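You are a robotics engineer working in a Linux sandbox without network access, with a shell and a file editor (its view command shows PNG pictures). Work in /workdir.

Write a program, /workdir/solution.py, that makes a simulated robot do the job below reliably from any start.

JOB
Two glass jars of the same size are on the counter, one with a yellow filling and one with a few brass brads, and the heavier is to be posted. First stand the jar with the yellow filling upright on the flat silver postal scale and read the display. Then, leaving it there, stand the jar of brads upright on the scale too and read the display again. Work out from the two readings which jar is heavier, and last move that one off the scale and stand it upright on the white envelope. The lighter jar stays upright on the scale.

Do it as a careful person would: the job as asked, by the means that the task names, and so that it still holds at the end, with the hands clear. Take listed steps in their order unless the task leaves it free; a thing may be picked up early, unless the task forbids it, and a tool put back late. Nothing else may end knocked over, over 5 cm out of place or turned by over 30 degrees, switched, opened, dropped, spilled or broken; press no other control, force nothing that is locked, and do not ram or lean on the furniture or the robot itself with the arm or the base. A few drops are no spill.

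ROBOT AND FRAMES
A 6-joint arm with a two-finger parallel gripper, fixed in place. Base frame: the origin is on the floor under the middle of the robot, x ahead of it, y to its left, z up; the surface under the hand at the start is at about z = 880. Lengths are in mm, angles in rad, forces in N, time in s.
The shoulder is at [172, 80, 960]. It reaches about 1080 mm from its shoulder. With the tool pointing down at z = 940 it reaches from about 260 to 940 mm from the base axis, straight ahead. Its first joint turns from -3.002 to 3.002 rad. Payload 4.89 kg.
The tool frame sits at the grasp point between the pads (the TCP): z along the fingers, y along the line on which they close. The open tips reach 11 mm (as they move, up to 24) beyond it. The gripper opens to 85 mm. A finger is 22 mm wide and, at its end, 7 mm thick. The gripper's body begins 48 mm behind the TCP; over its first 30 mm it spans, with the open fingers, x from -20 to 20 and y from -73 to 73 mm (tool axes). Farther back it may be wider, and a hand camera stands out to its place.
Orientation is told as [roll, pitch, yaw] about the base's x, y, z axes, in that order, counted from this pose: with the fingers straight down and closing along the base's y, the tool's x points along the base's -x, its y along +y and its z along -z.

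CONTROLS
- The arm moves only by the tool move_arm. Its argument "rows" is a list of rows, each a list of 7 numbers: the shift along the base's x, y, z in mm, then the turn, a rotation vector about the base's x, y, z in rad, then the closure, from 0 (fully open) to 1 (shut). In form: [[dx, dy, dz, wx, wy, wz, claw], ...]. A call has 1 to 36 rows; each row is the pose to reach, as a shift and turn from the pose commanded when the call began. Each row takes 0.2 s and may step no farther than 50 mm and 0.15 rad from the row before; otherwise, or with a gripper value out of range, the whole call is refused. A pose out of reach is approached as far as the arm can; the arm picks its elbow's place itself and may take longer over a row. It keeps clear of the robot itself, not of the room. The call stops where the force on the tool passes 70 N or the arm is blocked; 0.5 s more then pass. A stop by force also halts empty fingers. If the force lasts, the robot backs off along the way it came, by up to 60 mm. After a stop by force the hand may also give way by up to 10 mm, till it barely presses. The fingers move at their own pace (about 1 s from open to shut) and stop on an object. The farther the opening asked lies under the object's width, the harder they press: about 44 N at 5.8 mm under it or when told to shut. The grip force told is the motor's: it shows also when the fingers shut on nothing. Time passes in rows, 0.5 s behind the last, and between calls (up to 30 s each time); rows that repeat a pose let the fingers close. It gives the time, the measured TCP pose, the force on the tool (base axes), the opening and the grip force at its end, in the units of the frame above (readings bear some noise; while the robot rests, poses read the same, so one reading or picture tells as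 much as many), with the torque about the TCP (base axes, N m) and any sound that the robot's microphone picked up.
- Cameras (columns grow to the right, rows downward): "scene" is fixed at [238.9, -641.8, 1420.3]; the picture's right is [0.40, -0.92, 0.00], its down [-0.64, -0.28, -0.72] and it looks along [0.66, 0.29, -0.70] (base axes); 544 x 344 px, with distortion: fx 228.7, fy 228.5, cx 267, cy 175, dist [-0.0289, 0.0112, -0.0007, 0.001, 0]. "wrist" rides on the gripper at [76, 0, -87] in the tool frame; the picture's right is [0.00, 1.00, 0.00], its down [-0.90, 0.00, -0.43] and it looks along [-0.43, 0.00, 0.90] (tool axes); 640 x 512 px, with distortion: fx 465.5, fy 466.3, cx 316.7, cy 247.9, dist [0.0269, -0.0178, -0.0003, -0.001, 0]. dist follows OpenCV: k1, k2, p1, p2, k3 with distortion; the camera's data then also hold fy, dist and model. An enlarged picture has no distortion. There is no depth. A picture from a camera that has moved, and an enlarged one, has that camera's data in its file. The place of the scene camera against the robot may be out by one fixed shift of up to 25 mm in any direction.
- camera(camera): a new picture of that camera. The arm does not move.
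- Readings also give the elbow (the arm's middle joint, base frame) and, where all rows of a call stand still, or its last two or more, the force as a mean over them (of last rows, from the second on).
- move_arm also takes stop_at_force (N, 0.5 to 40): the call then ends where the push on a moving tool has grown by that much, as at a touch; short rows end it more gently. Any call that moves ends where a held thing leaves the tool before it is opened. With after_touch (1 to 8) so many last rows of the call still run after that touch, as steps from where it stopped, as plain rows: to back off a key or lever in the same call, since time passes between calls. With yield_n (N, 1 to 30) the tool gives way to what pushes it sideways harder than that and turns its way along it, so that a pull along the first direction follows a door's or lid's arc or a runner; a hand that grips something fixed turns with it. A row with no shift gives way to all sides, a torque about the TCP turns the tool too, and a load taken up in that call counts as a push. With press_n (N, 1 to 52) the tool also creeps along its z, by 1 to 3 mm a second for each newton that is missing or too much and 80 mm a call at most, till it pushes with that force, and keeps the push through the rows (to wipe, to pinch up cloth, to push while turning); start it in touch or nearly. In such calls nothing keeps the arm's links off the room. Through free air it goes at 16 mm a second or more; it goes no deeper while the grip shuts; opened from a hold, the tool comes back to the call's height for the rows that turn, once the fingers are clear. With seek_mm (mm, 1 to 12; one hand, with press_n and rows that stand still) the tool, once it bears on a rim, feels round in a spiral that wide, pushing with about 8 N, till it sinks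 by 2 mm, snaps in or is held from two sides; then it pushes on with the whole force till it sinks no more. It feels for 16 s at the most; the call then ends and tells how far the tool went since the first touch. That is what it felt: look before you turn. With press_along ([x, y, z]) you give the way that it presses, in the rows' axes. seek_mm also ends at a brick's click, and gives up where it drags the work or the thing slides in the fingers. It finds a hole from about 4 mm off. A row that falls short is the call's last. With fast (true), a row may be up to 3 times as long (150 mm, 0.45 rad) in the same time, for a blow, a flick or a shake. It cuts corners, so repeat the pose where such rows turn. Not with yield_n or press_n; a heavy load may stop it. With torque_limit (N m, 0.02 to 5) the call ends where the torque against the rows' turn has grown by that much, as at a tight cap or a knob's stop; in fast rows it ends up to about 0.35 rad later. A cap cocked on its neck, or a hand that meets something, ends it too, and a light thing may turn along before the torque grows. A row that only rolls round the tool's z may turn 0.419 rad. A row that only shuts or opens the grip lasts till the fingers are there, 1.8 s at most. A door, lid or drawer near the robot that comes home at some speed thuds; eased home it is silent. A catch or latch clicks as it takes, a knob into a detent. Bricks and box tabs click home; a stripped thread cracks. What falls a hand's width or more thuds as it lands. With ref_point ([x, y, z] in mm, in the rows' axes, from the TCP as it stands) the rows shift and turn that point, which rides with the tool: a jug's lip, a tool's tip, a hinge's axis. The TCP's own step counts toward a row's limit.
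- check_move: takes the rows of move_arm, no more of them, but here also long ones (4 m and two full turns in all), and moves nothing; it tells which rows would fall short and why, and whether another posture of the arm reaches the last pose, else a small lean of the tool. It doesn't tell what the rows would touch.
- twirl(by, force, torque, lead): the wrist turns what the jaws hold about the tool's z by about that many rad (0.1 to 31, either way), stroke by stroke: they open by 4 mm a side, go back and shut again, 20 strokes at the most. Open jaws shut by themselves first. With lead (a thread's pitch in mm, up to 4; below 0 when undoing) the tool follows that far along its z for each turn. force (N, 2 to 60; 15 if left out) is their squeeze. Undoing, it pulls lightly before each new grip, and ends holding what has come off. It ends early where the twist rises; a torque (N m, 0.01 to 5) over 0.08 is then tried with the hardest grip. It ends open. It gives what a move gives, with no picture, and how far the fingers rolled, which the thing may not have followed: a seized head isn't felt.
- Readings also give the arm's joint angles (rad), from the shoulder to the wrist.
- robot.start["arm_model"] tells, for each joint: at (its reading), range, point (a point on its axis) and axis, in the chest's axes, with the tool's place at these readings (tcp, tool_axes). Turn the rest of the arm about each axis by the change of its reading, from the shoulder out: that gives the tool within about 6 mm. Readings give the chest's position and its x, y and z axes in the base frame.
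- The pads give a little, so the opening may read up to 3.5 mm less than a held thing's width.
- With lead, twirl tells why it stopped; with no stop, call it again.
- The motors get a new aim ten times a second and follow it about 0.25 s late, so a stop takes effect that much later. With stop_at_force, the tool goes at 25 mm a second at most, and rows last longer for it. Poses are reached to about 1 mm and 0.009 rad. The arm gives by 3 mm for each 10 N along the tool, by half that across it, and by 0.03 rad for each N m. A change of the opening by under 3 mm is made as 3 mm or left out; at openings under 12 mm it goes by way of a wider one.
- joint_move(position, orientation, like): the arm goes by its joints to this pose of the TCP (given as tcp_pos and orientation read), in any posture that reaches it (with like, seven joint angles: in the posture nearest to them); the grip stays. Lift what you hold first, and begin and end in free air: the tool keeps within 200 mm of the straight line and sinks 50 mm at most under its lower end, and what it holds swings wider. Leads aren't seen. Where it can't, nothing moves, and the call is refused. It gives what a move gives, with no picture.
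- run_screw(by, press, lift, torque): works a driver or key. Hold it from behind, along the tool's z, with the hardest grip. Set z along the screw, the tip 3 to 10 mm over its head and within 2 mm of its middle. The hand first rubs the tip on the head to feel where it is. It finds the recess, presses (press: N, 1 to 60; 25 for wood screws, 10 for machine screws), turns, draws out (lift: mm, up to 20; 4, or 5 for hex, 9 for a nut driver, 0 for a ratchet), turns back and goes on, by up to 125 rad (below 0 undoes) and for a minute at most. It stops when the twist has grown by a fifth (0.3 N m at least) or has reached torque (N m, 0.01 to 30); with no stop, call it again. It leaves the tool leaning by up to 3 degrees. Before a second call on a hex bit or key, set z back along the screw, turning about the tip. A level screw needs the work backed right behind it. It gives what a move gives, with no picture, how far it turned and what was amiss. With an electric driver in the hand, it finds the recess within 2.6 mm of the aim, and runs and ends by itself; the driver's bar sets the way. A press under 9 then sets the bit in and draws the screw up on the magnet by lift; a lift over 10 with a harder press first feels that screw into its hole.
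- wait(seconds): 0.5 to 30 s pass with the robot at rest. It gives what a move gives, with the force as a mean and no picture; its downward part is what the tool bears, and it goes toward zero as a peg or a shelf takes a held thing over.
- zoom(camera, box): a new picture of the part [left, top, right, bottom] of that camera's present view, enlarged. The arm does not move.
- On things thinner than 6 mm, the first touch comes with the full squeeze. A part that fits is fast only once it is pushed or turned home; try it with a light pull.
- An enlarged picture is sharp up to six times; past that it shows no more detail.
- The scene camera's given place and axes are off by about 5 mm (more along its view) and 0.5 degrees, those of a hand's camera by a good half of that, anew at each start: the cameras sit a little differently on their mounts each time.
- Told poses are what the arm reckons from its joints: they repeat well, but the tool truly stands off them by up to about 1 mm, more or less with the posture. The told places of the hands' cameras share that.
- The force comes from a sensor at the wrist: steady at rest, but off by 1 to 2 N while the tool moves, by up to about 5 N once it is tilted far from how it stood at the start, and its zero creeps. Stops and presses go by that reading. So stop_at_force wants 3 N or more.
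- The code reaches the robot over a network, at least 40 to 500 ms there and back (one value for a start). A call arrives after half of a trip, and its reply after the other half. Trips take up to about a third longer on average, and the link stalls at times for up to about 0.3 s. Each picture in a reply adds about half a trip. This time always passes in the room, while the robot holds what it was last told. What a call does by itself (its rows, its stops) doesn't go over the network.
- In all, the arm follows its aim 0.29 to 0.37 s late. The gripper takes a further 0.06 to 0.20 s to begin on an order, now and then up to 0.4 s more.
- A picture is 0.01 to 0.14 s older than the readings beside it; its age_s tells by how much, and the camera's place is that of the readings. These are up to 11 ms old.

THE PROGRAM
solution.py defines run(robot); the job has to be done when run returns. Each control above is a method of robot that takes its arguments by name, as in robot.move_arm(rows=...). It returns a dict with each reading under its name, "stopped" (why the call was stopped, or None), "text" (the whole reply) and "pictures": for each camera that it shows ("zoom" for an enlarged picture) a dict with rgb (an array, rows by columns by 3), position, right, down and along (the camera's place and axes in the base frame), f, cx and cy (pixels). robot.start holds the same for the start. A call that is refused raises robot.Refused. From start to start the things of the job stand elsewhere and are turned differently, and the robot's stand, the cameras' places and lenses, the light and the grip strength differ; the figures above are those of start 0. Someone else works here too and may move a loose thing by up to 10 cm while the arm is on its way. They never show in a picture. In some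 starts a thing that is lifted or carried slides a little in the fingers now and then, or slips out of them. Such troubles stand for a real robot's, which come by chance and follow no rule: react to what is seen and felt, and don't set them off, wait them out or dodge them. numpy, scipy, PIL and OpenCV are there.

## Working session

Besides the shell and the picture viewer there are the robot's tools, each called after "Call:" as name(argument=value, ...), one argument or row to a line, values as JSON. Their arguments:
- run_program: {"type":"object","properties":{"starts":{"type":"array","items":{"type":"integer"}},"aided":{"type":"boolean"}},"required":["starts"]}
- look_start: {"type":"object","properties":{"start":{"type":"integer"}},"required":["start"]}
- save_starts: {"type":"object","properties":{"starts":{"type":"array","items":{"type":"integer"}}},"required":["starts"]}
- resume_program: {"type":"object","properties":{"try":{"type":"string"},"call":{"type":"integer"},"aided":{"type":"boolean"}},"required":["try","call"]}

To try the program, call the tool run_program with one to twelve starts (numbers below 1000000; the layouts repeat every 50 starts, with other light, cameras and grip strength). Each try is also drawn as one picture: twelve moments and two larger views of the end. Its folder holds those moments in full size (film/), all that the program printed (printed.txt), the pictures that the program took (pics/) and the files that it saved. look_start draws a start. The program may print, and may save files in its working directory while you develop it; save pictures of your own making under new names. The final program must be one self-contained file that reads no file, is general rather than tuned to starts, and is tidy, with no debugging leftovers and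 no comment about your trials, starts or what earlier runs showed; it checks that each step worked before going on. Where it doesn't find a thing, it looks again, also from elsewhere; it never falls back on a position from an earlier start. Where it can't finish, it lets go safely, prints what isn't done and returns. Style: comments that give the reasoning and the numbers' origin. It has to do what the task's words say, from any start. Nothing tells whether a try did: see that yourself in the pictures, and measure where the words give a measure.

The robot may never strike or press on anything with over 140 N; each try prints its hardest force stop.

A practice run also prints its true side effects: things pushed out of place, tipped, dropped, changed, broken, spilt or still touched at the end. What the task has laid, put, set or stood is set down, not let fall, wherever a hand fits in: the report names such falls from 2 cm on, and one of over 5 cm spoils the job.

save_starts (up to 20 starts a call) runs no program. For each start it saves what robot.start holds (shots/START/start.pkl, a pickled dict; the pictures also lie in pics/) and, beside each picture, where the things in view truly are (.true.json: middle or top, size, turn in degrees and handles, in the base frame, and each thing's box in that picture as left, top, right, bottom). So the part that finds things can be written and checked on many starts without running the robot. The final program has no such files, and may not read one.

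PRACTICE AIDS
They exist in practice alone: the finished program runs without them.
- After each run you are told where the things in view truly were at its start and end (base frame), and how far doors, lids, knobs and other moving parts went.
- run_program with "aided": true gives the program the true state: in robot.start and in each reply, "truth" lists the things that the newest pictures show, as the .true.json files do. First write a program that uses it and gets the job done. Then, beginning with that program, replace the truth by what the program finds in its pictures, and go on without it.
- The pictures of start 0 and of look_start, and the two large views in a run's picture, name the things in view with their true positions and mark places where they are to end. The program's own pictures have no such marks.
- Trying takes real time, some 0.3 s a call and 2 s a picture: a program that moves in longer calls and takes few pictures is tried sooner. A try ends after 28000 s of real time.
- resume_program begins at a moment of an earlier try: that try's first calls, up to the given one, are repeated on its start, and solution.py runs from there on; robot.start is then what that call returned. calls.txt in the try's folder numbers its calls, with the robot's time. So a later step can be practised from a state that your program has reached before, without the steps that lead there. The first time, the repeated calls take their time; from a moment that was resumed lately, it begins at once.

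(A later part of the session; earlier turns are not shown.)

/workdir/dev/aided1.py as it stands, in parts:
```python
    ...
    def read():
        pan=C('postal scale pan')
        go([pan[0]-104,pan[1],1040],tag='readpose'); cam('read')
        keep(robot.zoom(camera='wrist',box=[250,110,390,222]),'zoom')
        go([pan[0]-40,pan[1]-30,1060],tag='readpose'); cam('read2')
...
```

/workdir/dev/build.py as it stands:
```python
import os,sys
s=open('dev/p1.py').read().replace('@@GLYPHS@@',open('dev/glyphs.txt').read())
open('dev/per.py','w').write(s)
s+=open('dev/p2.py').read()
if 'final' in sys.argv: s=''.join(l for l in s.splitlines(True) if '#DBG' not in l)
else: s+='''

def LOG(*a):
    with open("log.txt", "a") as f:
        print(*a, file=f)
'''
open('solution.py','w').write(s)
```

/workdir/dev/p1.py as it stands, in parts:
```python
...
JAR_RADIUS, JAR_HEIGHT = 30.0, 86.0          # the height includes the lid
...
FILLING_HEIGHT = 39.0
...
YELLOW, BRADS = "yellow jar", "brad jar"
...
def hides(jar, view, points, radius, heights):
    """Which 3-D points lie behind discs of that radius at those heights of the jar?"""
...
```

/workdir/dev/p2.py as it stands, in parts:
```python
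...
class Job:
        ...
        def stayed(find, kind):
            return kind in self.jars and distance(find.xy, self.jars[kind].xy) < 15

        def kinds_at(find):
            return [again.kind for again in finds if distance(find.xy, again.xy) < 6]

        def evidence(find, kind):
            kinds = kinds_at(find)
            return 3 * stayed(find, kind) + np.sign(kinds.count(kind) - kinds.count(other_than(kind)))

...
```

```bash
cd /workdir; python dev/build.py final; wc solution.py; sed -n 1,420p solution.py
```

```text
  956  6046 48419 solution.py
"""Weigh two jars on the postal scale and stand the heavier one on the envelope.

The wrist camera finds the scale and the envelope by their outlines and the jars by
their lids. Each jar is gripped from above, carried low and set down by touch. A fresh
look follows every step, and a step that did not work is done again.

Lengths are in mm, angles in rad, forces in N; all places are in the base frame.
"""
from dataclasses import dataclass

import cv2
import numpy as np
from scipy import ndimage
from scipy.spatial import cKDTree
from scipy.spatial.transform import Rotation

# ---------------------------------------------------------------------------
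# Dimensions of the things. Their places always come from the pictures.
# ---------------------------------------------------------------------------
COUNTER_Z = 880.0
JAR_RADIUS, JAR_HEIGHT = 30.0, 86.0          # the height includes the lid
LID_RADIUS, LID_HEIGHT = 25.3, 15.0
FILLING_HEIGHT = 39.0
# Parts of the scale in its own frame: x from the display to the back, y to the left.
PAN_CENTRE = (18.0, 0.0)                     # the pan is 140 by 146
DISPLAY_CENTRE = (-86.0, 0.0)
TARE_CENTRE, TARE_RADIUS = (-86.0, -55.0), 8.0
FLAP_TIP = 9.0                               # the envelope's flap ends this far past its middle


@dataclass(frozen=True)
class Slab:
    """A flat, colourless rectangle that lies on the wooden counter."""
    name: str
    half: tuple      # half its length and half its width
    top: float       # height of its top face
    corner: float    # this much at either end of a side is not straight


SCALE = Slab("scale", (110.0, 85.0), COUNTER_Z + 18, 18.0)
ENVELOPE = Slab("envelope", (81.0, 57.0), COUNTER_Z + 2, 3.0)
YELLOW, BRADS = "yellow jar", "brad jar"

# Left half of what the hand hides in the wrist picture (px), with 20 px to spare
# for the camera's seat: the open fingers, and the fingers with a jar between them.
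HIDDEN_OPEN = [(0, 400), (50, 335), (95, 300), (175, 300), (185, 400), (140, 512), (0, 512)]
HIDDEN_HOLDING = [(0, 395), (95, 380), (140, 290), (190, 275), (215, 200), (270, 165),
                  (320, 160), (320, 512), (0, 512)]

# The display's typeface, one character per mm; a digit's cell is 11 mm wide.
TYPEFACE = """
|     .     |           |    ..     |    ..     |           |     ...   |
|  +*##*+.  |   +**+.   | .+*###*.  | .+*##**.  |     +*#+  |.***####*+.|
| +######*  | .+###*    |.*######*. |.*######*. |    .*##+  |.*######*+.|
|.*#**+*#*. |.*####*    |+*#*++*##+.|+##*++*##+.|    +###+  |.**+.....  |
|.##+  .##+.|.+++*#*    |+*+.  .##*.|+**.  .##*.|   +**##+  |.**.       |
|+##.  .##*.|    +#*    |      +##*.|      +##+.|  .**++#+  |.**+....   |
|+##.  .*#*.|   .+#*.   |     .+#*+.|   ..+*#*. | .+++ +#+  |.*#*###*+  |
|+##.  .*#*+|   .+#*.   |    .*##+  |  .+*##*.  | +*+  +#+  |.*######*+ |
|+##.  .*#*.|   .+#*.   |   .*##*.  |  .+*###+  |.**.  +#*  |.++...+##*.|
|+##.  .*#*.|   .+#*.   |  .*##+.   |    ..*##+.|+**. .*#*  |      .*#*.|
|+##.  .##*.|   .+#*.   | .+**+.    |      .*#*.|*##***####+|      .*##.|
|.*#+  .##+.|   .+#*.   | +**+      |+**.  .*#*+|**########+|.++   .*#*+|
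| *#*++*#*. |  .+*#*... |.***+.++.. |+##*+.+##*.| .....*#*..|+##++.+##*+|
| +######*  |.*#######*+|+*#######*.|.*######*+.|      +#*  |.*######*. |
|  +*##*+.  |.*#****##*+|+****###**.| .*####*.  |     .+*+  | .**##**.  |
|    ...    |  ..   ..  |    .....  |   ....    |           |   ....    |
|           |           |           |           |           |           |
|           |           |           |           |           |           |
|           |           |           |           |           |           |
|           |           |           |           |           |           |
|     ..    |  ...      |    ..     |    ..     |           |
|  .*###*+  |+*######**.| .+*###*+  | .+*##*+.  |           |
| +*#####*. |*########*+|.*######*. |.*######*. |           |
| *##*+*##+.|..++++*##*.|.##*+.+##*.|+##*++*##+ |           |
|.*#+   ..  |      +#*. |+##+  .##*+|+##.  .##*.| .+***+++*.|
|.##.       |     +*#*  |.##+  .##*+|*##.  .*#*.|.*########+|
|+##++***.  |    .*#*+  | *##*+*#*..|+##.  .*#*.|.##*+.+###+|
|+#######*. |    +##+   | .*#####+  |+##*+.+##*.|+##+  .*##+|
|+##*+.+##*.|   .*#*.   | +##**##*..|.*#######*.|*##.   +*#+|
|+##.  .*#*+|   +##*    |+##+  .##*+| .*##**##*.|*##.   +*#+|
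|+#*.  .*#*+|  .*#*+    |*#*.   *##+|   .. .**+.|*##.   +*#+|
|.*#+  .*#*+|  .*#*.    |*#*.   *##+| ..   .##+.|+##+   *##+|
| *#*+.+##+.|  .##+.    |+##+. .*#*.|.*#*++*#*. |.*#*+.+*##+|
| +######*. |  +##+     |.*###*##*+ |.*######*  | *########+|
|  .*###*.  |  .**.     | .+*###*+  | .**##*+.  | .+**+++**+|
|    ...    |           |   ....    |   ...     |       +**+|
|           |           |           |           |.+*+. .***.|
|           |           |           |           |.*##***#*+ |
|           |           |           |           | .+*##**+  |
|           |           |           |           |     .     |
"""


# ---------------------------------------------------------------------------
# Geometry
# ---------------------------------------------------------------------------
def turned(points, angle):
    c, s = np.cos(angle), np.sin(angle)
    return np.asarray(points, float) @ np.array([[c, s], [-s, c]])


def at_height(points, z):
    points = np.asarray(points, float)
    return np.concatenate([points, np.broadcast_to(z, points.shape[:-1])[..., None]], -1)


def distance(a, b):
    return np.linalg.norm(np.asarray(a, float) - b, axis=-1)


def lattice(xs, ys):
    return np.stack(np.meshgrid(xs, ys, indexing="ij"), -1)


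def ring(angles):
    return np.stack([np.cos(angles), np.sin(angles)], -1)


@dataclass
class Placed:
    """A slab where a picture shows it."""
    slab: Slab
    xy: np.ndarray
    yaw: float
    seen: float = 0.0        # share of its outline that was in view
    agreed: float = 0.0      # share of that on which the picture has an edge

    def world(self, local):
        return self.xy + turned(local, self.yaw)

    def local(self, points):
        return turned(np.asarray(points, float) - self.xy, -self.yaw)

    def outside(self, points):
        """Distance from the outline, negative inside."""
        over = np.abs(self.local(points)) - self.slab.half
        return np.linalg.norm(np.maximum(over, 0), axis=-1) + np.minimum(over.max(-1), 0)


@dataclass
class Jar:
    xy: np.ndarray
    base: float              # height of what it stands on
    score: float = 0.0       # how much its lid looks like one
    radius: float = LID_RADIUS       # of the lid, as it appears
    kind: str = None

    def level(self, height):
        """The z at which this height of the jar appears, by the lid's apparent size."""
        return self.base + JAR_HEIGHT - (JAR_HEIGHT - height) * self.radius / LID_RADIUS


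# ---------------------------------------------------------------------------
# Seeing
# ---------------------------------------------------------------------------
class View:
    """A picture with its camera model.

    Colours are compared as differences of logarithms: shade and exposure drop out,
    and a colour cast only adds a constant.
    """

    def __init__(self, picture, hidden=None):
        self.position = np.array(picture["position"], float)
        self.axes = np.array([picture[k] for k in ("right", "down", "along")], float)
        self.focal = np.array([picture["f"], picture.get("fy", picture["f"])])
        self.centre = np.array([picture["cx"], picture["cy"]])
        self.dist = picture.get("dist", np.zeros(5))
        self.rgb = np.asarray(picture["rgb"], np.float32)
        # The offset keeps the grain of dark pixels from swinging the logarithm.
        r, g, b = cv2.split(np.log(cv2.GaussianBlur(self.rgb, (0, 0), 0.8) + 12))
        self.light = (r + g + b) / 3
        self.warmth = r - b                       # wood 0.4 to 0.8; paper and steel near 0
        self.yellow = (g - b) - 1.5 * (r - g)     # near 0 for wood as well as for grey
        self.usable = np.zeros(r.shape, np.float32)
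        self.usable[2:-2, 2:-2] = 1
        if hidden is not None:
            half = np.array(hidden, np.int32)
            for side in (half, half * (-1, 1) + (r.shape[1], 0)):
                cv2.fillPoly(self.usable, [side.astype(np.int32)], 0)

    def project(self, points):
        seen = (np.asarray(points, float) - self.position) @ self.axes.T
        # Clipping keeps far-off points from being bent back into the picture.
        x, y = np.moveaxis(np.clip(seen[..., :2] / np.maximum(seen[..., 2:], 1e-3), -1.8, 1.8), -1, 0)
        k1, k2, p1, p2, k3 = self.dist
        rr = x * x + y * y
        radial = 1 + rr * (k1 + rr * (k2 + rr * k3))
        bent = np.stack([x * radial + 2 * p1 * x * y + p2 * (rr + 2 * x * x),
                         y * radial + 2 * p2 * x * y + p1 * (rr + 2 * y * y)], -1)
        return (bent * self.focal + self.centre).astype(np.float32)

    def sample(self, points, *images):
        """Which of the 3-D points are in view, then each image's values there."""
        pixels = self.project(points)
        shape = pixels.shape[:-1]
        pixels = pixels.reshape(-1, shape[-1], 2)
        values = [cv2.remap(image, pixels, None, cv2.INTER_LINEAR, borderMode=cv2.BORDER_REPLICATE)
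                  .reshape(shape) for image in (self.usable, *images)]
        return (values[0] > 0.99, *values[1:])

    def plane(self, z, step):
        """A lattice on the part of the level z that is in view and within reach."""
        coarse = lattice(np.arange(-1000, 1001, 10), np.arange(-1000, 1001, 10))
        inside = coarse[self.sample(at_height(coarse, z))[0] & (distance(coarse, 0) < 1000)]
        if len(inside) == 0:
            return None
        low, high = inside.min(0) - 10, inside.max(0) + 10
        return lattice(np.arange(low[0], high[0], step), np.arange(low[1], high[1], step))

    def blot_out(self, jar):
        """Take the pixels that show this jar out of use."""
        rim = jar.xy + (JAR_RADIUS + 4) * ring(np.linspace(0, 2 * np.pi, 24))
        pixels = self.project([at_height(rim, jar.base + height) for height in (0, JAR_HEIGHT)])
        cv2.fillConvexPoly(self.usable, cv2.convexHull(pixels.reshape(-1, 2).astype(np.int32)), 0)

    def pixel_size(self, z):
        """Millimetres that a pixel in the picture's middle covers on the level z."""
        return (self.position[2] - z) / max(-self.axes[2, 2], 0.5) / self.focal[0]


def slopes(image, visible, step, blur):
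    """Gradient per mm of an image on a lattice; zero where it is out of view."""
    visible = ndimage.binary_erosion(visible, iterations=int(2 * blur) + 1)
    smooth = cv2.GaussianBlur(image, (0, 0), blur)
    return [np.float32(part * visible) for part in np.gradient(smooth, step)]


def correlate(image, kernel):
    return cv2.filter2D(np.float32(image), -1, np.float32(kernel), borderType=cv2.BORDER_CONSTANT)


def peaks(score, least, apart, most):
    """Indices of the best local maxima, best first."""
    found = np.argwhere((score == ndimage.maximum_filter(score, apart)) & (score > least))
    return sorted(map(tuple, found), key=lambda index: -score[index])[:most]


def outline(slab):
    """Points every 3 mm on the straight parts of a slab's edge, with outward normals."""
    points, normals = [], []
    for axis in (0, 1):
        reach = slab.half[1 - axis] - slab.corner
        along = np.linspace(-reach, reach, int(2 * reach / 3))[:, None] * np.eye(2)[1 - axis]
        for normal in (np.eye(2)[axis], -np.eye(2)[axis]):
            points.append(along + normal * slab.half[axis])
            normals.append(np.broadcast_to(normal, along.shape))
    return np.concatenate(points), np.concatenate(normals)


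def edge_offsets(view, points, normals, z, reach, either_way):
    """For each point: is it in view, where on its normal is the edge, and how steep?

    A slab's edge is a step up in warmth; where glare pales the wood, the fall in light
    helps out. A lid may stand before anything, so for it (either_way) any step counts.
    """
    step = 0.5
    blur = max(view.pixel_size(z), 0.6) / step
    offsets = np.arange(-reach - 2, reach + 2.01, step)
    line = points[:, None] + offsets[:, None] * normals[:, None]
    visible, *profiles = view.sample(at_height(line, z), view.warmth, view.light)
    warmth, light = (ndimage.gaussian_filter1d(p, blur, axis=1, order=1) / step for p in profiles)
    steep = np.hypot(warmth, light) if either_way else warmth + 0.1 * np.maximum(-light, 0)
    best = np.argmax(steep * np.exp(-(offsets / (1.5 * reach)) ** 2), axis=1)
    return visible.all(1), offsets[best], steep[np.arange(len(best)), best]


def robust_fit(matrix, offsets, counts, stiffness, tolerance):
    """Least squares that disregards outliers; what the data leave open stays zero."""
    weights = counts.astype(float)
    for width in (4 * tolerance, 2 * tolerance, tolerance, tolerance):
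        normal = matrix.T @ (weights[:, None] * matrix) + np.diag(stiffness)
        solution = np.linalg.solve(normal, matrix.T @ (weights * offsets))
        misses = offsets - matrix @ solution
        weights = counts / (1 + (misses / width) ** 2) ** 2
    return solution, counts & (np.abs(misses) < tolerance)


def fit_slab(view, guess):
    """Draw a roughly placed slab onto the picture's edges."""
    slab, xy, yaw, size = guess.slab, guess.xy, guess.yaw, 1.0
    shape, outward = outline(slab)
    tolerance = max(2.0, view.pixel_size(slab.top))
    for reach in (10, 6, 4):
        spokes, normals = turned(shape * size, yaw), turned(outward, yaw)
        visible, offsets, steep = edge_offsets(view, xy + spokes, normals, slab.top, reach, False)
        # Unknowns: shift, turn and size, as an error in the camera's height shows as size.
        matrix = np.column_stack([normals, (turned(spokes, np.pi / 2) * normals).sum(1),
                                  (spokes * normals).sum(1)])
        # Even under glare the step is about 0.15, spread over some three pixels.
        edge = visible & (steep > 0.04 / tolerance)
        change, agreed = robust_fit(matrix, offsets, edge, [0.1, 0.1, 1e3, 4e4], tolerance)
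        xy, yaw, size = xy + change[:2], yaw + change[2], size + change[3]
    right_size = 0.96 < size < 1.08     # bright things bloom; a 4 x 6 inch sheet is 0.93
    return Placed(slab, xy, yaw, visible.mean(), right_size * agreed.sum() / max(visible.sum(), 1))


def slab_candidates(view, slab):
    """Places where warmth rises outward along much of the slab's outline."""
    step = 3.0      # with turns of 3 degrees, no point of the outline is over 3 mm off
    grid = view.plane(slab.top, step)
    if grid is None:
        return []
    visible, warmth = view.sample(at_height(grid, slab.top), view.warmth)
    gx, gy = slopes(warmth, visible, step, 1.0)
    strength = np.maximum(np.hypot(gx, gy), 0.02)     # all clear edges count alike
    shape, outward = outline(slab)
    span = int(np.hypot(*slab.half) / step) + 2
    yaws, scores = np.radians(np.arange(-90, 90, 3)), []
    for yaw in yaws:
        kernel = np.zeros((2 * span + 1, 2 * span + 1, 2))
        cells = np.round(turned(shape, yaw) / step).astype(int) + span
        np.add.at(kernel, tuple(cells.T), turned(outward, yaw) / len(shape))
        scores.append(correlate(gx / strength, kernel[..., 0]) + correlate(gy / strength, kernel[..., 1]))
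    scores = np.array(scores)
    return [fit_slab(view, Placed(slab, grid[i, j], yaws[scores[:, i, j].argmax()]))
            for i, j in peaks(scores.max(0), 0.3, 15, 5)]


def tare_contrast(view, scale):
    """How much darker than its surroundings the place of the tare button is."""
    circle = ring(np.linspace(0, 2 * np.pi, 24, endpoint=False))
    centres = TARE_CENTRE + lattice(np.arange(-4, 5, 2), np.arange(-4, 5, 2)).reshape(-1, 1, 2)
    (_, inner), (visible, outer) = (
        view.sample(at_height(scale.world(centres + radius * circle), SCALE.top), view.light)
        for radius in (0.7 * TARE_RADIUS, 1.6 * TARE_RADIUS))
    return np.max(np.percentile(outer - inner, 25, axis=1) * visible.all(1))


def flap_contrast(view, sheet):
    """How much darker than the paper 3 mm to either side the edge of a flap is."""
    across = np.arange(-6, 6.1, 0.5)[:, None]
    contrasts = [0.0]
    for corner in lattice((-1, 1), (-1, 1)).reshape(-1, 2) * ENVELOPE.half:
        tip = np.array([0, -np.sign(corner[1]) * FLAP_TIP])
        normal = turned(tip - corner, np.pi / 2) / distance(tip, corner)
        strip = np.linspace(corner, tip, 100)[8:, None] + across * normal
        visible, light = view.sample(at_height(sheet.world(strip), ENVELOPE.top), view.light)
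        if visible.all(1).sum() > 30:       # averaging along the edge removes the grain
            profile = light[visible.all(1)].mean(0)
            contrasts.append(np.max(np.minimum(profile[:-12], profile[12:]) - profile[6:-6]))
    return max(contrasts)


def is_envelope(view, sheet):
    """Is the whole face bright and far less warm than the wood, and has it a flap?"""
    face = lattice(*(np.linspace(-0.9, 0.9, 16) * half for half in ENVELOPE.half))
    visible, warmth, light = view.sample(at_height(sheet.world(face), ENVELOPE.top), view.warmth, view.light)
    points, normals = outline(ENVELOPE)
    beside, wood = view.sample(at_height(sheet.world(points + 8 * normals), COUNTER_Z), view.warmth)
    white = (warmth < min(0.45, 0.6 * np.median(wood[beside]))) & (light > np.median(view.light))
    # A flap's edge is 2 to 5 % darker than the paper, unless the picture is burnt out there.
    burnt_out = np.median(light[visible]) > np.log(250 + 12)
    return white[visible].mean() > 0.9 and (burnt_out or flap_contrast(view, sheet) > 0.008)


def find_slab(view, slab):
    """The best find of the scale or the envelope, or None."""
    finds = []
    for find in slab_candidates(view, slab):
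        # With two thirds of the outline in view, three sides fix place and turn.
        if find.seen < 0.65 or find.agreed < 0.7:
            continue
        if slab is SCALE:
            # The dark button tells the scale from other steel, and its front from its back.
            find = max(find, Placed(slab, find.xy, find.yaw + np.pi, find.seen, find.agreed),
                       key=lambda way: tare_contrast(view, way))
            if tare_contrast(view, find) > 0.2:
                finds.append(find)
        # Laid over the scale's front, an envelope's outline can agree by three quarters.
        elif find.agreed > 0.85 and is_envelope(view, find):
            finds.append(find)
    return max(finds, key=lambda find: find.seen * find.agreed, default=None)


def fit_lid(view, xy, radius, z):
    """Centre and radius of a lid's top, and the share of its rim that shows as an edge."""
    normals = ring(np.linspace(0, 2 * np.pi, 72, endpoint=False))
    matrix = np.column_stack([normals, np.ones(len(normals))])
    tolerance = max(0.8, 0.7 * view.pixel_size(z))
    for reach in (3, 2):
        visible, offsets, steep = edge_offsets(view, xy + radius * normals, normals, z, reach, True)
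        change, agreed = robust_fit(matrix, offsets, visible & (steep > 0.025), [0.1, 0.1, 1], tolerance)
        xy, radius = xy + change[:2], radius + change[2]
    return xy, radius, agreed.mean()


def hides(jar, view, points, radius, heights):
    """Which 3-D points lie behind discs of that radius at those heights of the jar?"""
    hidden = False
    for height in heights:
        share = (jar.level(height) - points[..., 2:]) / (view.position[2] - points[..., 2:])
        crossing = (points + share * (view.position - points))[..., :2]
        hidden = hidden | (distance(crossing, jar.xy) < radius * jar.radius / LID_RADIUS)
    return hidden


def jar_kind(view, jar, jars):
    """Tell the jars apart by how much of the filling's space looks yellow.

    Brass is yellow too, but the brads fill only spots. None: too little shows
    past the lids, or the share is neither high nor low.
    """
    disc = lattice(np.arange(-25, 25.1, 2), np.arange(-25, 25.1, 2))
    disc = jar.xy + disc[distance(disc, 0) < 25] * jar.radius / LID_RADIUS
    filling = np.array([at_height(disc, jar.level(height)) for height in np.linspace(10, FILLING_HEIGHT, 5)])
    visible, yellow = view.sample(filling, view.yellow)
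    visible &= ~hides(jar, view, filling, LID_RADIUS + 2, (JAR_HEIGHT, JAR_HEIGHT - LID_HEIGHT))
    for other in jars:
        if other is not jar:
            visible &= ~hides(other, view, filling, JAR_RADIUS + 4, np.linspace(FILLING_HEIGHT, JAR_HEIGHT, 4))
    if visible.mean() < 0.12:
        return None
    # The steel lid serves as the grey that cancels the colour cast.
    grey = np.median(view.sample(at_height(disc, jar.base + JAR_HEIGHT), view.yellow)[1])
    share = np.mean(yellow[visible] - grey > 0.1)
    return YELLOW if share > 0.8 else BRADS if share < 0.5 else None
```

```bash
cd /workdir; sed -n 420,700p solution.py
```

```text
def find_jars(view, scale, known=()):
    """Upright jars, best first, by their lids: smooth grey discs of the right size.

    Known jars count as being in the way even where their lids are out of view.
    """
    jars = []
    for base in (COUNTER_Z, SCALE.top) if scale else (COUNTER_Z,):
        z = base + JAR_HEIGHT
        step = float(np.clip(1.2 * view.pixel_size(z), 1.0, 2.5))
        grid = view.plane(z, step)
        if grid is None:
            continue
        visible, warmth, light = view.sample(at_height(grid, z), view.warmth, view.light)
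        # Squaring the gradient as a complex number keeps its line and drops its sign.
        edges = sum((gx + 1j * gy) ** 2 for gx, gy in
                    (slopes(image, visible, step, 1.0) for image in (warmth, light)))
        edges /= np.abs(edges) + 0.02 ** 2
        span = np.arange(-int(30 / step), int(30 / step) + 1) * step
        spot = span[:, None] + 1j * span
        face = np.abs(spot) < 0.8 * LID_RADIUS
        face = face / face.sum()
        # From close by, 7 mm of error in the camera's height change the radius by 1.2 mm.
        radii, rims = LID_RADIUS + np.array([-1.2, 0, 1.2]), []
        for radius in radii:
            rim = np.exp(-((np.abs(spot) - radius) / step) ** 2)
            rim = rim / rim.sum() * np.exp(2j * np.angle(spot))
            rims.append(correlate(edges.real, rim.real) + correlate(edges.imag, rim.imag))
        rims = np.array(rims)
        score = rims.max(0) - 0.6 * correlate(np.abs(edges), face)
        score[np.abs(correlate(warmth, face)) > 0.4] = 0
        for i, j in peaks(score, 0.42, int(20 / step), 6):
            xy, radius, agreed = fit_lid(view, grid[i, j], radii[rims[:, i, j].argmax()], z)
            on_scale = scale is not None and scale.outside(xy) < 0
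            if agreed > 0.55 and abs(radius - LID_RADIUS) < 2.5 and on_scale == (base > COUNTER_Z):
                jars.append(Jar(xy, base, score[i, j], radius))
    kept = []
    for jar in sorted(jars, key=lambda jar: -jar.score):
        if all(distance(jar.xy, other.xy) > 1.7 * JAR_RADIUS for other in kept):
            kept.append(jar)
    for jar in kept:
        others = [other for other in known if distance(other.xy, jar.xy) > JAR_RADIUS]
        jar.kind = jar_kind(view, jar, kept + others)
    return kept


def find_clutter(view, slabs, jars):
    """Points of the counter's level that show neither bare wood nor a thing of the job."""
    for jar in jars:
        view.blot_out(jar)
    grid = view.plane(COUNTER_Z, 4.0)
    visible, warmth, yellow = view.sample(at_height(grid, COUNTER_Z), view.warmth, view.yellow)
    gap = np.min([slab.outside(grid) for slab in slabs], axis=0)
    wood = visible & (gap > 12) & (gap < 40)      # mostly bare: it gives the wood's colour
    if wood.sum() < 300:
        return np.empty((0, 2))
    odd = np.hypot(warmth - np.median(warmth[wood]), yellow - np.median(yellow[wood])) > 0.3
    # Opening drops the joints between the planks and other streaks under 12 mm.
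    return grid[ndimage.binary_opening(odd & visible & (gap > 12), np.ones((3, 3)))]


def glyph_templates(pixels_per_mm):
    rows = [row.strip("|").split("|") for row in TYPEFACE.strip().split("\n")]
    cells = [cell for block in (rows[:20], rows[20:]) for cell in zip(*block)]
    images = [np.float32([[" .+*#".index(c) for c in row] for row in cell]) for cell in cells]
    return [cv2.resize(image, None, fx=pixels_per_mm, fy=pixels_per_mm) for image in images]


def read_display(view, scale):
    """The grams on the display, or None if any sign is in doubt."""
    fine = 3                                    # pixels per mm
    *digits, unit = glyph_templates(fine)
    pitch, unit_gap = 11.1 * fine, 17.0 * fine  # digit to digit; last digit to the "g"
    best = None
    for size in np.arange(0.8, 1.16, 0.025):    # the text is scaled to fit its window
        face = lattice(-np.arange(-20, 20, 1 / fine), -np.arange(-48, 48, 1 / fine)) * size
        _, grey = view.sample(at_height(scale.world(DISPLAY_CENTRE + face), SCALE.top), view.light)
        # Ink is what is darker than its surroundings and narrower than 5 mm.
        disc = cv2.getStructuringElement(cv2.MORPH_ELLIPSE, (5 * fine, 5 * fine))
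        ink = 1 - np.exp(-cv2.morphologyEx(grey, cv2.MORPH_BLACKHAT, disc))
        matches = np.array([cv2.matchTemplate(ink, glyph, cv2.TM_CCOEFF_NORMED) for glyph in (*digits, unit)])
        matches = ndimage.maximum_filter(matches, (1, 3, 5))
        # The text ends in a digit, a blank and the "g"; that pair fixes its place and size.
        gap = int(unit_gap)
        pair = matches[:10, :, :-gap].max(0) + matches[10, :, gap:]
        if best is None or pair.max() > best[0]:
            best = (pair.max(), *np.unravel_index(pair.argmax(), pair.shape), matches, ink)
    quality, row, last, matches, ink = best
    text, inked = "", []
    for column in np.arange(last, -1, -pitch).round().astype(int):
        inked.append(ink[row + 2 * fine:row + 14 * fine, column + 3 * fine:column + 9 * fine].mean())
        if inked[-1] < 0.35 * inked[0]:
            break
        second, first = np.sort(matches[:10, row, column])[-2:]
        if quality < 1.6 or first < 0.8 or first - second < 0.03:
            return None
        text = str(matches[:10, row, column].argmax()) + text
    return int(text) if text else None


# ---------------------------------------------------------------------------
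# Moving
# ---------------------------------------------------------------------------
OPEN, SHUT = 0.0, 1.0
GRIP_HEIGHT = 52.0      # TCP over a jar's base: pads on the glass, lid clear of the linkage
HOVER_HEIGHT = 135.0    # the finger tips (24 mm at most) then pass 25 mm over the lids
CLEARANCE = 8.0         # jars are carried this low, so that one that slips stays upright
SURVEY_Z = 1290.0       # over the tallest machine's lever; the picture spans some 700 mm
SURVEY_REACH = 690.0    # the arm gets this far from the base axis at that height
FINGERS_HALF = (14.0, 66.0)     # what the fingers take up at the height of a lid
MARGIN = 8.0            # room wanted around the jar and the fingers
BRINK = 11.0            # a jar that reaches this far over the scale would land on it
# Spots to look at, from the middle of the work outward, overlapping by half a picture or more.
SEARCH = np.array([(-90, -130), (-90, 0), (-90, 130), (90, 0), (90, -200), (-90, -350),
                   (-90, 400), (90, 400), (0, 750)])
# Two places on the pan, 79 mm apart. The first jar goes to the back, so the second need not
# pass it; they stand in a row across the line on which the fingers close.
PLACES = {YELLOW: np.add(PAN_CENTRE, (35, 18)), BRADS: np.add(PAN_CENTRE, (-35, -18))}


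class Setback(Exception):
    """A step went wrong; it can be tried again after a fresh look."""


class Failure(Exception):
    """The job can't go on."""


class Arm:
    """The arm, with its fingers always straight down."""

    def __init__(self, robot):
        self.robot, self.state = robot, robot.start
        self.claw, self.yaw = OPEN, robot.start["orientation"][2]
        self.camera_error = None        # of its told place, in axes that turn with the hand

    @property
    def position(self):
        return np.array(self.state["tcp_pos"], float)

    @property
    def load(self):
        """Downward force on the hand; its zero creeps, so only changes count."""
        return -self.state.get("mean force", self.state["ft_force"])[2]

    def grips_glass(self):
        """The glass is not quite round and the pads give; the lid alone reads 9 mm less."""
        return -5 < self.state["finger_gap"] - 2 * JAR_RADIUS < 2

    def move(self, *points, yaw=None, step=40.0, guard=None):
        """Go straight from point to point; a guard (N) stops at a touch. True if nothing stopped it."""
        self.yaw = self.yaw if yaw is None else yaw
        turn = (Rotation.from_euler("z", self.yaw)
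                * Rotation.from_euler("xyz", self.state["orientation"]).inv()).as_rotvec()
        shifts = [np.zeros(3)]
        for point in points:
            shift = point - self.position
            count = np.ceil(max(distance(shift, shifts[-1]) / step, distance(turn, 0) / 0.12, 1))
            shifts.extend(np.linspace(shifts[-1], shift, int(min(count, 32)) + 1)[1:])
        turns = np.linspace(np.zeros(3), turn, len(shifts))
        rows = np.column_stack([shifts, turns, np.full(len(shifts), self.claw)])[1:].tolist()
        if guard is None:
            self.state = self.robot.move_arm(rows=rows)
        else:       # rows at rest make the reply hold a mean force
            self.state = self.robot.move_arm(rows=rows + rows[-1:] * 3, stop_at_force=guard)
        return not self.state["stopped"]

    def travel(self, goal, yaw):
        """Take the empty hand up, across and down."""
        top = max(self.position[2], goal[2])
        for point, heading in ((at_height(self.position[:2], top), self.yaw),
                               (at_height(goal[:2], top), yaw), (goal, yaw)):
            there = distance(point, self.position) < 2 and heading == self.yaw
            if not there and not self.move(point, yaw=heading):
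                raise Setback(f"the arm was stopped on its way ({self.state['stopped']})")

    def set_claw(self, claw):
        self.claw = claw
        self.state = self.robot.move_arm(rows=[[0.0] * 6 + [claw]] * 3)

    def look(self):
        picture = self.robot.camera(camera="wrist")["pictures"]["wrist"]
        view = View(picture, HIDDEN_OPEN if self.claw == OPEN else HIDDEN_HOLDING)
        if self.camera_error is not None:
            view.position -= at_height(turned(self.camera_error[:2], self.yaw), self.camera_error[2])
        return view


def best_way(start, goal, crowding):
    """Cost and bend of the best way with one bend; crowded stretches count as longer."""
    span = np.arange(-150, 151, 15)
    offsets = lattice(span, span).reshape(-1, 2)
    bends = (start + goal) / 2 + offsets
    share = np.linspace(0, 1, 25)[:, None, None]
    cost = 1e-3 * distance(offsets, 0)      # of equal ways, the one with its bend halfway
    for end in (start, goal):
        cost = cost + distance(bends, end) * (1 + crowding(bends + share * (end - bends)).mean(0))
    return cost.min(), bends[cost.argmin()]


def other_than(kind):
    return BRADS if kind == YELLOW else YELLOW


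# ---------------------------------------------------------------------------
# The job
# ---------------------------------------------------------------------------
class Job:
    def __init__(self, robot):
        self.arm = Arm(robot)
        self.scale, self.envelope, self.jars, self.clutter = None, None, {}, None
        self.least_load = None          # under this, the jar no longer hangs in the hand
        self.step = "finding the things"
        # The fixed camera is too coarse to work from, but it tells where to look first.
        hint = find_slab(View(robot.start["pictures"]["scene"]), SCALE)
        self.middle = hint.xy if hint else np.array([550.0, self.arm.position[1]])

    @property
    def square_yaw(self):
        """The hand's yaw at which the fingers close across the scale."""
        return (self.scale.yaw + np.pi / 2) % np.pi - np.pi / 2

    # ---- Looking ----------------------------------------------------------
    def name_jars(self, finds):
        """Which of the lids found is which jar? None while that is in doubt.

        A jar that stands where it was left keeps its name. A lid in a new place counts
        once two pictures put it there: a circle at any other height shifts between them.
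        """
        def stayed(find, kind):
            return kind in self.jars and distance(find.xy, self.jars[kind].xy) < 15

        def kinds_at(find):
            return [again.kind for again in finds if distance(find.xy, again.xy) < 6]

        def evidence(find, kind):
            kinds = kinds_at(find)
            return 3 * stayed(find, kind) + np.sign(kinds.count(kind) - kinds.count(other_than(kind)))

        sure = [find for find in finds if stayed(find, YELLOW) or stayed(find, BRADS) or len(kinds_at(find)) > 1]
        pairs = [(evidence(a, YELLOW) + evidence(b, BRADS) + 0.1 * (a.score + b.score), a, b)
                 for a in sure for b in sure if distance(a.xy, b.xy) > 1.7 * JAR_RADIUS]
        weight, yellow, brads = max(pairs, key=lambda pair: pair[0], default=(0, None, None))
        return {YELLOW: yellow, BRADS: brads} if weight > 1 else None

    def views_from_above(self, spots):
        """Look at the spots in turn, but never twice from about the same place."""
        visited = []
        while spots:
            # The camera looks ahead: it has a spot in plain view from 90 mm short of it.
            place = spots.pop(0) - (90, 0)
            place = place * min(1, SURVEY_REACH / distance(place, 0))
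            if all(distance(place, earlier) > 50 for earlier in visited):
                visited.append(place)
                self.arm.travel(at_height(place, SURVEY_Z), 0.0)
                yield self.arm.look()

    def survey(self):
        """Find the things afresh from high up, from more and more places if need be.

        The work can go on without the envelope for now, but not without the others.
        """
        scale, envelope, jars, finds, views = None, None, None, [], []
        last_seen = [thing.xy for thing in (*self.jars.values(), self.scale, self.envelope) if thing]
        spots = [self.middle, *last_seen, *(self.middle + SEARCH)]
        for view in self.views_from_above(spots):
            views.append(view)
            if not scale:
                scale = find_slab(view, SCALE)
                if scale and not last_seen:     # the rest is most likely near it
                    spots[:] = scale.xy + SEARCH
            seen = find_jars(view, scale or self.scale, self.jars.values())
            finds += seen
            jars = self.name_jars(finds)
            for jar in finds:
                view.blot_out(jar)
            envelope = envelope or find_slab(view, ENVELOPE)
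            if scale and jars and envelope:
                self.middle = (scale.xy + envelope.xy) / 2
                break
        if not (scale and jars):
```

```bash
cd /workdir; sed -n 700,960p solution.py
```

```text
        if not (scale and jars):
            raise Failure("I can't find " + ("both jars standing upright" if scale else "the scale"))
        self.scale, self.envelope, self.jars = scale, envelope, jars
        slabs = [slab for slab in (scale, envelope) if slab]
        self.clutter = cKDTree(np.concatenate([find_clutter(view, slabs, jars.values()) for view in views]))

    def sight(self, kind, yaw):
        """Hover over a jar and measure its place from there. Returns the view."""
        jar = self.jars[kind]
        self.arm.travel(at_height(jar.xy, jar.base + HOVER_HEIGHT), yaw)
        view = self.arm.look()
        finds = find_jars(view, self.scale, [self.jars[other_than(kind)]])
        near = [find for find in finds if distance(find.xy, jar.xy) < JAR_RADIUS]
        if not near:
            raise Setback(f"the {kind} is no longer where it was")
        if near[0].kind == other_than(kind):
            self.jars = {kind: self.jars[other_than(kind)], other_than(kind): near[0]}
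            raise Setback("from close by, this is the other jar")
        self.jars[kind] = near[0]
        return view

    def calibrate(self, kind):
        """Measure how far the camera sits off its told place, by looking at a lid from two sides.

        The lid's apparent size gives its distance, and so the error in height.
        The rest of the error turns with the hand, while the lid stays.
        """
        lids = []
        for yaw in (0.0, -np.pi / 2):
            camera, jar = self.sight(kind, yaw).position, self.jars[kind]
            ray = at_height(jar.xy, jar.base + JAR_HEIGHT) - camera
            lids.append(camera + ray * LID_RADIUS / jar.radius - (0, 0, jar.base + JAR_HEIGHT))
        level = np.linalg.solve(turned(np.eye(2), -np.pi / 2).T - np.eye(2), (lids[1] - lids[0])[:2])
        if distance(level, 0) > 14:         # far more than a camera's seat allows
            raise Setback(f"the {kind} moved between two pictures")
        self.arm.camera_error = at_height(level, (lids[0][2] + lids[1][2]) / 2)

    def confirm_scale(self):
        """With a jar in the hand beside the scale, check that the scale has not been moved.

        Its side shows a shift across it, and the tare button a shift along it.
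        """
        view = self.arm.look()
        for jar in self.jars.values():
            view.blot_out(jar)
        fit = fit_slab(view, self.scale)
        around = self.scale.world(TARE_CENTRE + 2 * TARE_RADIUS * ring(np.linspace(0, 2 * np.pi, 24)))
        button_in_view = view.sample(at_height(around, SCALE.top))[0].all()
        if (fit.seen > 0.03 and fit.agreed < 0.5) or (button_in_view and tare_contrast(view, fit) < 0.1):
            raise Setback("the scale is no longer where it was")

    def weigh(self):
        """Read the display until two pictures from different places agree."""
        readings = []
        for offset, height in (((0, 0), 142), ((60, -30), 162), ((30, 30), 162), ((0, -40), 190)) * 2:
            over = self.scale.world(np.add(DISPLAY_CENTRE, offset))
            self.arm.travel(at_height(over, SCALE.top + height), self.square_yaw)
            grams = read_display(self.arm.look(), self.scale)
            if grams is not None and grams in readings:
                return grams
            readings.append(grams)
        raise Setback("I can't read the display")

    # ---- Planning ---------------------------------------------------------
    def room_for_hand(self, points, kind, yaw):
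        """Gap between the other jar and this one, with the fingers on it, at these points."""
        offset = turned(self.jars[other_than(kind)].xy - points, -yaw)
        to_fingers = distance(np.maximum(np.abs(offset) - FINGERS_HALF, 0), 0)
        return np.minimum(to_fingers, distance(offset, 0) - JAR_RADIUS) - JAR_RADIUS

    def grasp_yaw(self, kind):
        """The least turn that keeps the open fingers off the other jar, and then off the clutter."""
        xy = self.jars[kind].xy

        def room(yaw):
            corners = xy + turned(lattice((-1, 1), (-1, 1)) * FINGERS_HALF, yaw)
            return min(self.room_for_hand(xy, kind, yaw), 5), min(self.clutter.query(corners)[0].min(), 5)

        return max(self.square_yaw + np.radians([0, -30, 30, -60, 60, -90]), key=room)

    def crowding(self, kind, on_scale):
        """A function that tells how many mm of the wanted room are lacking at points."""
        def lack(points):
            room = [self.room_for_hand(points, kind, yaw) for yaw in (self.arm.yaw, self.square_yaw)]
            if on_scale:
                room.append(distance(self.scale.local(points), TARE_CENTRE) - TARE_RADIUS - JAR_RADIUS)
                room.append(-self.scale.outside(points) - JAR_RADIUS / 2)
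            else:
                room.append(self.scale.outside(points) - JAR_RADIUS)
                room.append(self.clutter.query(points, distance_upper_bound=100)[0] - JAR_RADIUS)
            return np.maximum(MARGIN - np.min(room, axis=0), 0)
        return lack

    def crossing(self, x, side):
        """Three places for a jar on a line across the scale's side: beside, on the brink, upon.

        Only the sides will do: there the fingers keep a slipped jar from tilting off the edge.
        """
        return [self.scale.world((x, side * (SCALE.half[1] + out)))
                for out in (JAR_RADIUS + MARGIN, JAR_RADIUS - BRINK, -JAR_RADIUS)]

    def best_crossing(self, kind, counter_end, scale_end):
        """The crossing with the easiest way; near the front if it can be, to see the button."""
        def cost(choice):
            beside, _, upon = self.crossing(*choice)
            return (best_way(counter_end, beside, self.crowding(kind, False))[0]
                    + best_way(upon, scale_end, self.crowding(kind, True))[0] + choice[0])

        # From 12 mm clear of the tare button to the start of the rounded corner.
        return self.crossing(*min(((x, side) for x in range(-36, 61, 12) for side in (-1, 1)), key=cost))

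    # ---- Handling ---------------------------------------------------------
    def pick_up(self, kind):
        arm, yaw = self.arm, self.grasp_yaw(kind)
        self.sight(kind, yaw)
        if distance(self.jars[kind].xy, arm.position[:2]) > 8:
            self.sight(kind, yaw)           # the camera is calibrated for a lid right below
        jar = self.jars[kind]
        if not arm.move(at_height(jar.xy, jar.base + GRIP_HEIGHT), guard=6):
            raise Setback("the fingers met something on their way down")
        self.least_load = arm.load + 0.8    # half a jar's weight
        arm.set_claw(SHUT)
        if not arm.grips_glass():
            raise Setback(f"the fingers missed the {kind}")
        self.shift(kind, (jar.xy, jar.base))

    def shift(self, kind, *stops, yaw=None):
        """Move the held jar by stops (place, level under it); check that it still hangs in the hand."""
        arm = self.arm
        points = [at_height(xy, level + CLEARANCE + GRIP_HEIGHT) for xy, level in stops]
        arrived = arm.move(*points, yaw=yaw, step=25, guard=5)
        self.jars[kind].xy = arm.position[:2]
        if not (arrived and arm.grips_glass() and arm.load > self.least_load):
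            raise Setback(f"the {kind} slipped or met something")

    def follow(self, kind, goal, level):
        """Carry the jar on one level by the best way, and square the hand to the scale."""
        start = self.jars[kind].xy
        bend = best_way(start, goal, self.crowding(kind, level == SCALE.top))[1]
        if abs(self.arm.yaw - self.square_yaw) > 0.1:       # turn out in the open
            self.shift(kind, (bend, level))
            self.shift(kind, (goal, level), yaw=self.square_yaw)
        else:
            self.shift(kind, (bend, level), (goal, level))

    def carry(self, kind, slab):
        """Carry the held jar to its place on the slab, as low as it can go.

        Beside the scale's edge it has to be 18 mm higher, so it does not pause there.
        """
        jar = self.jars[kind]
        goal = self.scale.world(PLACES[kind]) if slab is SCALE else self.envelope.xy
        if slab is SCALE and jar.base != SCALE.top:
            beside, _, upon = self.best_crossing(kind, jar.xy, goal)
            self.follow(kind, beside, COUNTER_Z)
            self.confirm_scale()
            self.shift(kind, (beside, SCALE.top), (upon, SCALE.top))
        elif slab is not SCALE and jar.base == SCALE.top:
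            beside, brink, upon = self.best_crossing(kind, goal, jar.xy)
            self.follow(kind, upon, SCALE.top)
            self.shift(kind, (brink, SCALE.top))
            self.shift(kind, (beside, SCALE.top), (beside, slab.top))
        self.follow(kind, goal, slab.top)

    def leave_edge(self):
        """A jar let go on the scale's edge would topple: first slide it onto or off the scale."""
        arm = self.arm
        overlap = JAR_RADIUS - self.scale.outside(arm.position[:2])
        if not -3 < overlap < 1.5 * JAR_RADIUS:
            return
        x, y = self.scale.local(arm.position[:2])
        beside, _, upon = self.crossing(x, np.sign(y))
        # A jar that has sunk to its lid, or barely overlaps, is not up on the scale.
        for xy in (upon, beside) if arm.grips_glass() and overlap > BRINK / 2 else (beside,):
            if arm.move(at_height(xy, arm.position[2] + 1), step=10, guard=8):
                return

    def put_down(self, kind):
        """Lower the jar until something bears it, open, and lift the hand clear."""
        arm = self.arm
        if arm.state["finger_gap"] > LID_RADIUS:
            self.leave_edge()
            xy = arm.position[:2]
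            level = SCALE.top if self.scale.outside(xy) < 0 else COUNTER_Z
            # Aiming 4 mm under the counter makes sure of a touch, whatever lies below.
            # A stop in mid air, with the weight still in the hand, is only sensor noise.
            for _ in range(3):
                arm.move(at_height(xy, COUNTER_Z + GRIP_HEIGHT - 4), step=2, guard=3.5)
                if arm.position[2] < level + GRIP_HEIGHT + 3 or arm.load < self.least_load:
                    break
            self.jars[kind] = Jar(xy, level)
        arm.set_claw(OPEN)
        arm.move(at_height(arm.position[:2], SCALE.top + HOVER_HEIGHT))

    def stands_on(self, kind, slab):
        jar = self.jars[kind]
        if slab is SCALE:       # at its own place, or the pan has no room for the other jar
            return distance(self.scale.local(jar.xy), PLACES[kind]) < 12
        return self.envelope is not None and self.envelope.outside(jar.xy) < -JAR_RADIUS - 5

    def arrange(self, layout):
        """Stand each jar on its slab, in that order, and return the display's reading then.

        Every round begins with a look, so it also checks the round before and
        notices what someone else has moved.
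        """
        for _ in range(15):
            try:
                self.survey()
                kind = next((kind for kind in layout if not self.stands_on(kind, layout[kind])), None)
                if kind is None:
                    return self.weigh()
                if self.arm.camera_error is None:
                    self.calibrate(kind)
                    continue
                # A jar on the envelope's edge levers it up, so that its outline isn't
                # found. That jar goes back to the scale, and the envelope lies flat again.
                slab = layout[kind] if self.envelope else SCALE
                if self.stands_on(kind, slab):
                    raise Failure("I can't find the envelope")
                try:
                    self.pick_up(kind)
                    self.carry(kind, slab)
                finally:
                    if self.arm.claw == SHUT:
                        self.put_down(kind)
            except Setback as setback:
                print(f"Once more: {setback}.")
        raise Failure("it keeps going wrong")

    def do(self):
        self.step = "weighing the yellow jar"
        first = self.arrange({YELLOW: SCALE})
        self.step = "weighing both jars"
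        second = self.arrange({YELLOW: SCALE, BRADS: SCALE})
        grams = {YELLOW: first, BRADS: second - first}
        print(f"The display read {first} g, then {second} g: "
              f"the {YELLOW} weighs {grams[YELLOW]} g, the {BRADS} {grams[BRADS]} g.")
        if min(grams.values()) < 50:        # the glass alone weighs more
            raise Failure("those can't be the weights of two jars")
        heavier = max(grams, key=grams.get)
        lighter = other_than(heavier)
        self.step = f"standing the {heavier} on the envelope"
        last = self.arrange({lighter: SCALE, heavier: ENVELOPE})
        if abs(last - grams[lighter]) > 2:  # each reading is rounded to a gram
            raise Failure(f"the scale now shows {last} g, which is not the {lighter}'s weight")
        print(f"Done: the {heavier} stands on the envelope and the {lighter} on the scale.")


def run(robot):
    job = Job(robot)
    try:
        job.do()
    except (Failure, robot.Refused) as trouble:
        print(f"Not done, from {job.step} on: {trouble}.")
    # The hand is open and empty by now; end with it well clear of everything.
    job.arm.move(at_height(job.arm.position[:2], SURVEY_Z))
```

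```bash
cd /workdir; cp dev/p1.py dev/p1_v19.py; cp dev/p2.py dev/p2_v19.py
python - <<'E'
def rep(path, a, b):
    s=open(path).read(); assert s.count(a)==1,(a,s.count(a)); open(path,'w').write(s.replace(a,b))
rep('dev/p1.py','''    right_size = 0.96 < size < 1.08     # bright things bloom; a 4 x 6 inch sheet is 0.93
''','''    # Bright things bloom and look larger; a 4 x 6 inch card has 0.93 of the envelope's size.
    right_size = 0.96 < size < 1.08
''')
rep('dev/p2.py','''        shifts = [np.zeros(3)]
        for point in points:
''','''        shifts, most = [np.zeros(3)], 32 // len(points)     # a call takes 36 rows of 0.15 rad
        for point in points:
''')
rep('dev/p2.py','int(min(count, 32)) + 1','int(min(count, most)) + 1')
rep('dev/p2.py','''        def evidence(find, kind):
''','''        def evidence(find, kind):           # staying put outweighs the looks of both fillings
''')
rep('dev/p2.py','''        readings = []
        for offset, height in''','''        # From these heights a digit is some 25 px tall; glare can't hide it from all sides.
        readings = []
        for offset, height in''')
rep('dev/p2.py','''        for _ in range(15):
''','''        for _ in range(15):                 # two or three are needed; the rest is for setbacks
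''')
E
python dev/build.py final; python -m pyflakes solution.py 2>&1 | head; awk 'length>110{print FILENAME": "FNR": "length}' solution.py; grep -n -i -E "DBG|LOG\(|open\(|truth|trial|start [0-9]|earlier run|imwrite|\.save" solution.py; python -c "import ast;ast.parse(open('solution.py').read());print('ok')"; md5sum solution.py
python - <<'E'
import ast,re
src=open('/workdir/solution.py').read(); t=ast.parse(src)
names=set()
for n in ast.walk(t):
    if isinstance(n,(ast.FunctionDef,ast.ClassDef)): names.add(n.name)
for n in t.body:
    if isinstance(n,ast.Assign):
        for x in ast.walk(n.targets[0]):
            if isinstance(x,ast.Name): names.add(x.id)
print([n for n in names if len(re.findall(r'\b'+n+r'\b',src))<2])
E
```

```text
python3.13: No module named pyflakes
solution.py: 413: 111
solution.py: 660: 113
172:        r, g, b = cv2.split(np.log(cv2.GaussianBlur(self.rgb, (0, 0), 0.8) + 12))
355:    burnt_out = np.median(light[visible]) > np.log(250 + 12)
ok
a1e9cfdd9dcde5c85c9b821f9fffe5e4  solution.py
['run']
```

```bash
cd /workdir; sed -n '413p;660p' solution.py
python - <<'E'
def rep(path, a, b):
    s=open(path).read(); assert s.count(a)==1,(a,s.count(a)); open(path,'w').write(s.replace(a,b))
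rep('dev/p1.py','''            visible &= ~hides(other, view, filling, JAR_RADIUS + 4, np.linspace(FILLING_HEIGHT, JAR_HEIGHT, 4))
''','''            heights = np.linspace(FILLING_HEIGHT, JAR_HEIGHT, 4)
            visible &= ~hides(other, view, filling, JAR_RADIUS + 4, heights)
''')
rep('dev/p2.py','''        sure = [find for find in finds if stayed(find, YELLOW) or stayed(find, BRADS) or len(kinds_at(find)) > 1]
''','''        sure = [find for find in finds
                if stayed(find, YELLOW) or stayed(find, BRADS) or len(kinds_at(find)) > 1]
''')
E
python dev/build.py final; python -c "import ast;ast.parse(open('solution.py').read());print('ok')"; md5sum solution.py
```

```text
            visible &= ~hides(other, view, filling, JAR_RADIUS + 4, np.linspace(FILLING_HEIGHT, JAR_HEIGHT, 4))
        sure = [find for find in finds if stayed(find, YELLOW) or stayed(find, BRADS) or len(kinds_at(find)) > 1]
ok
ce5356ee70d285c2cf52c88084105a92  solution.py
```

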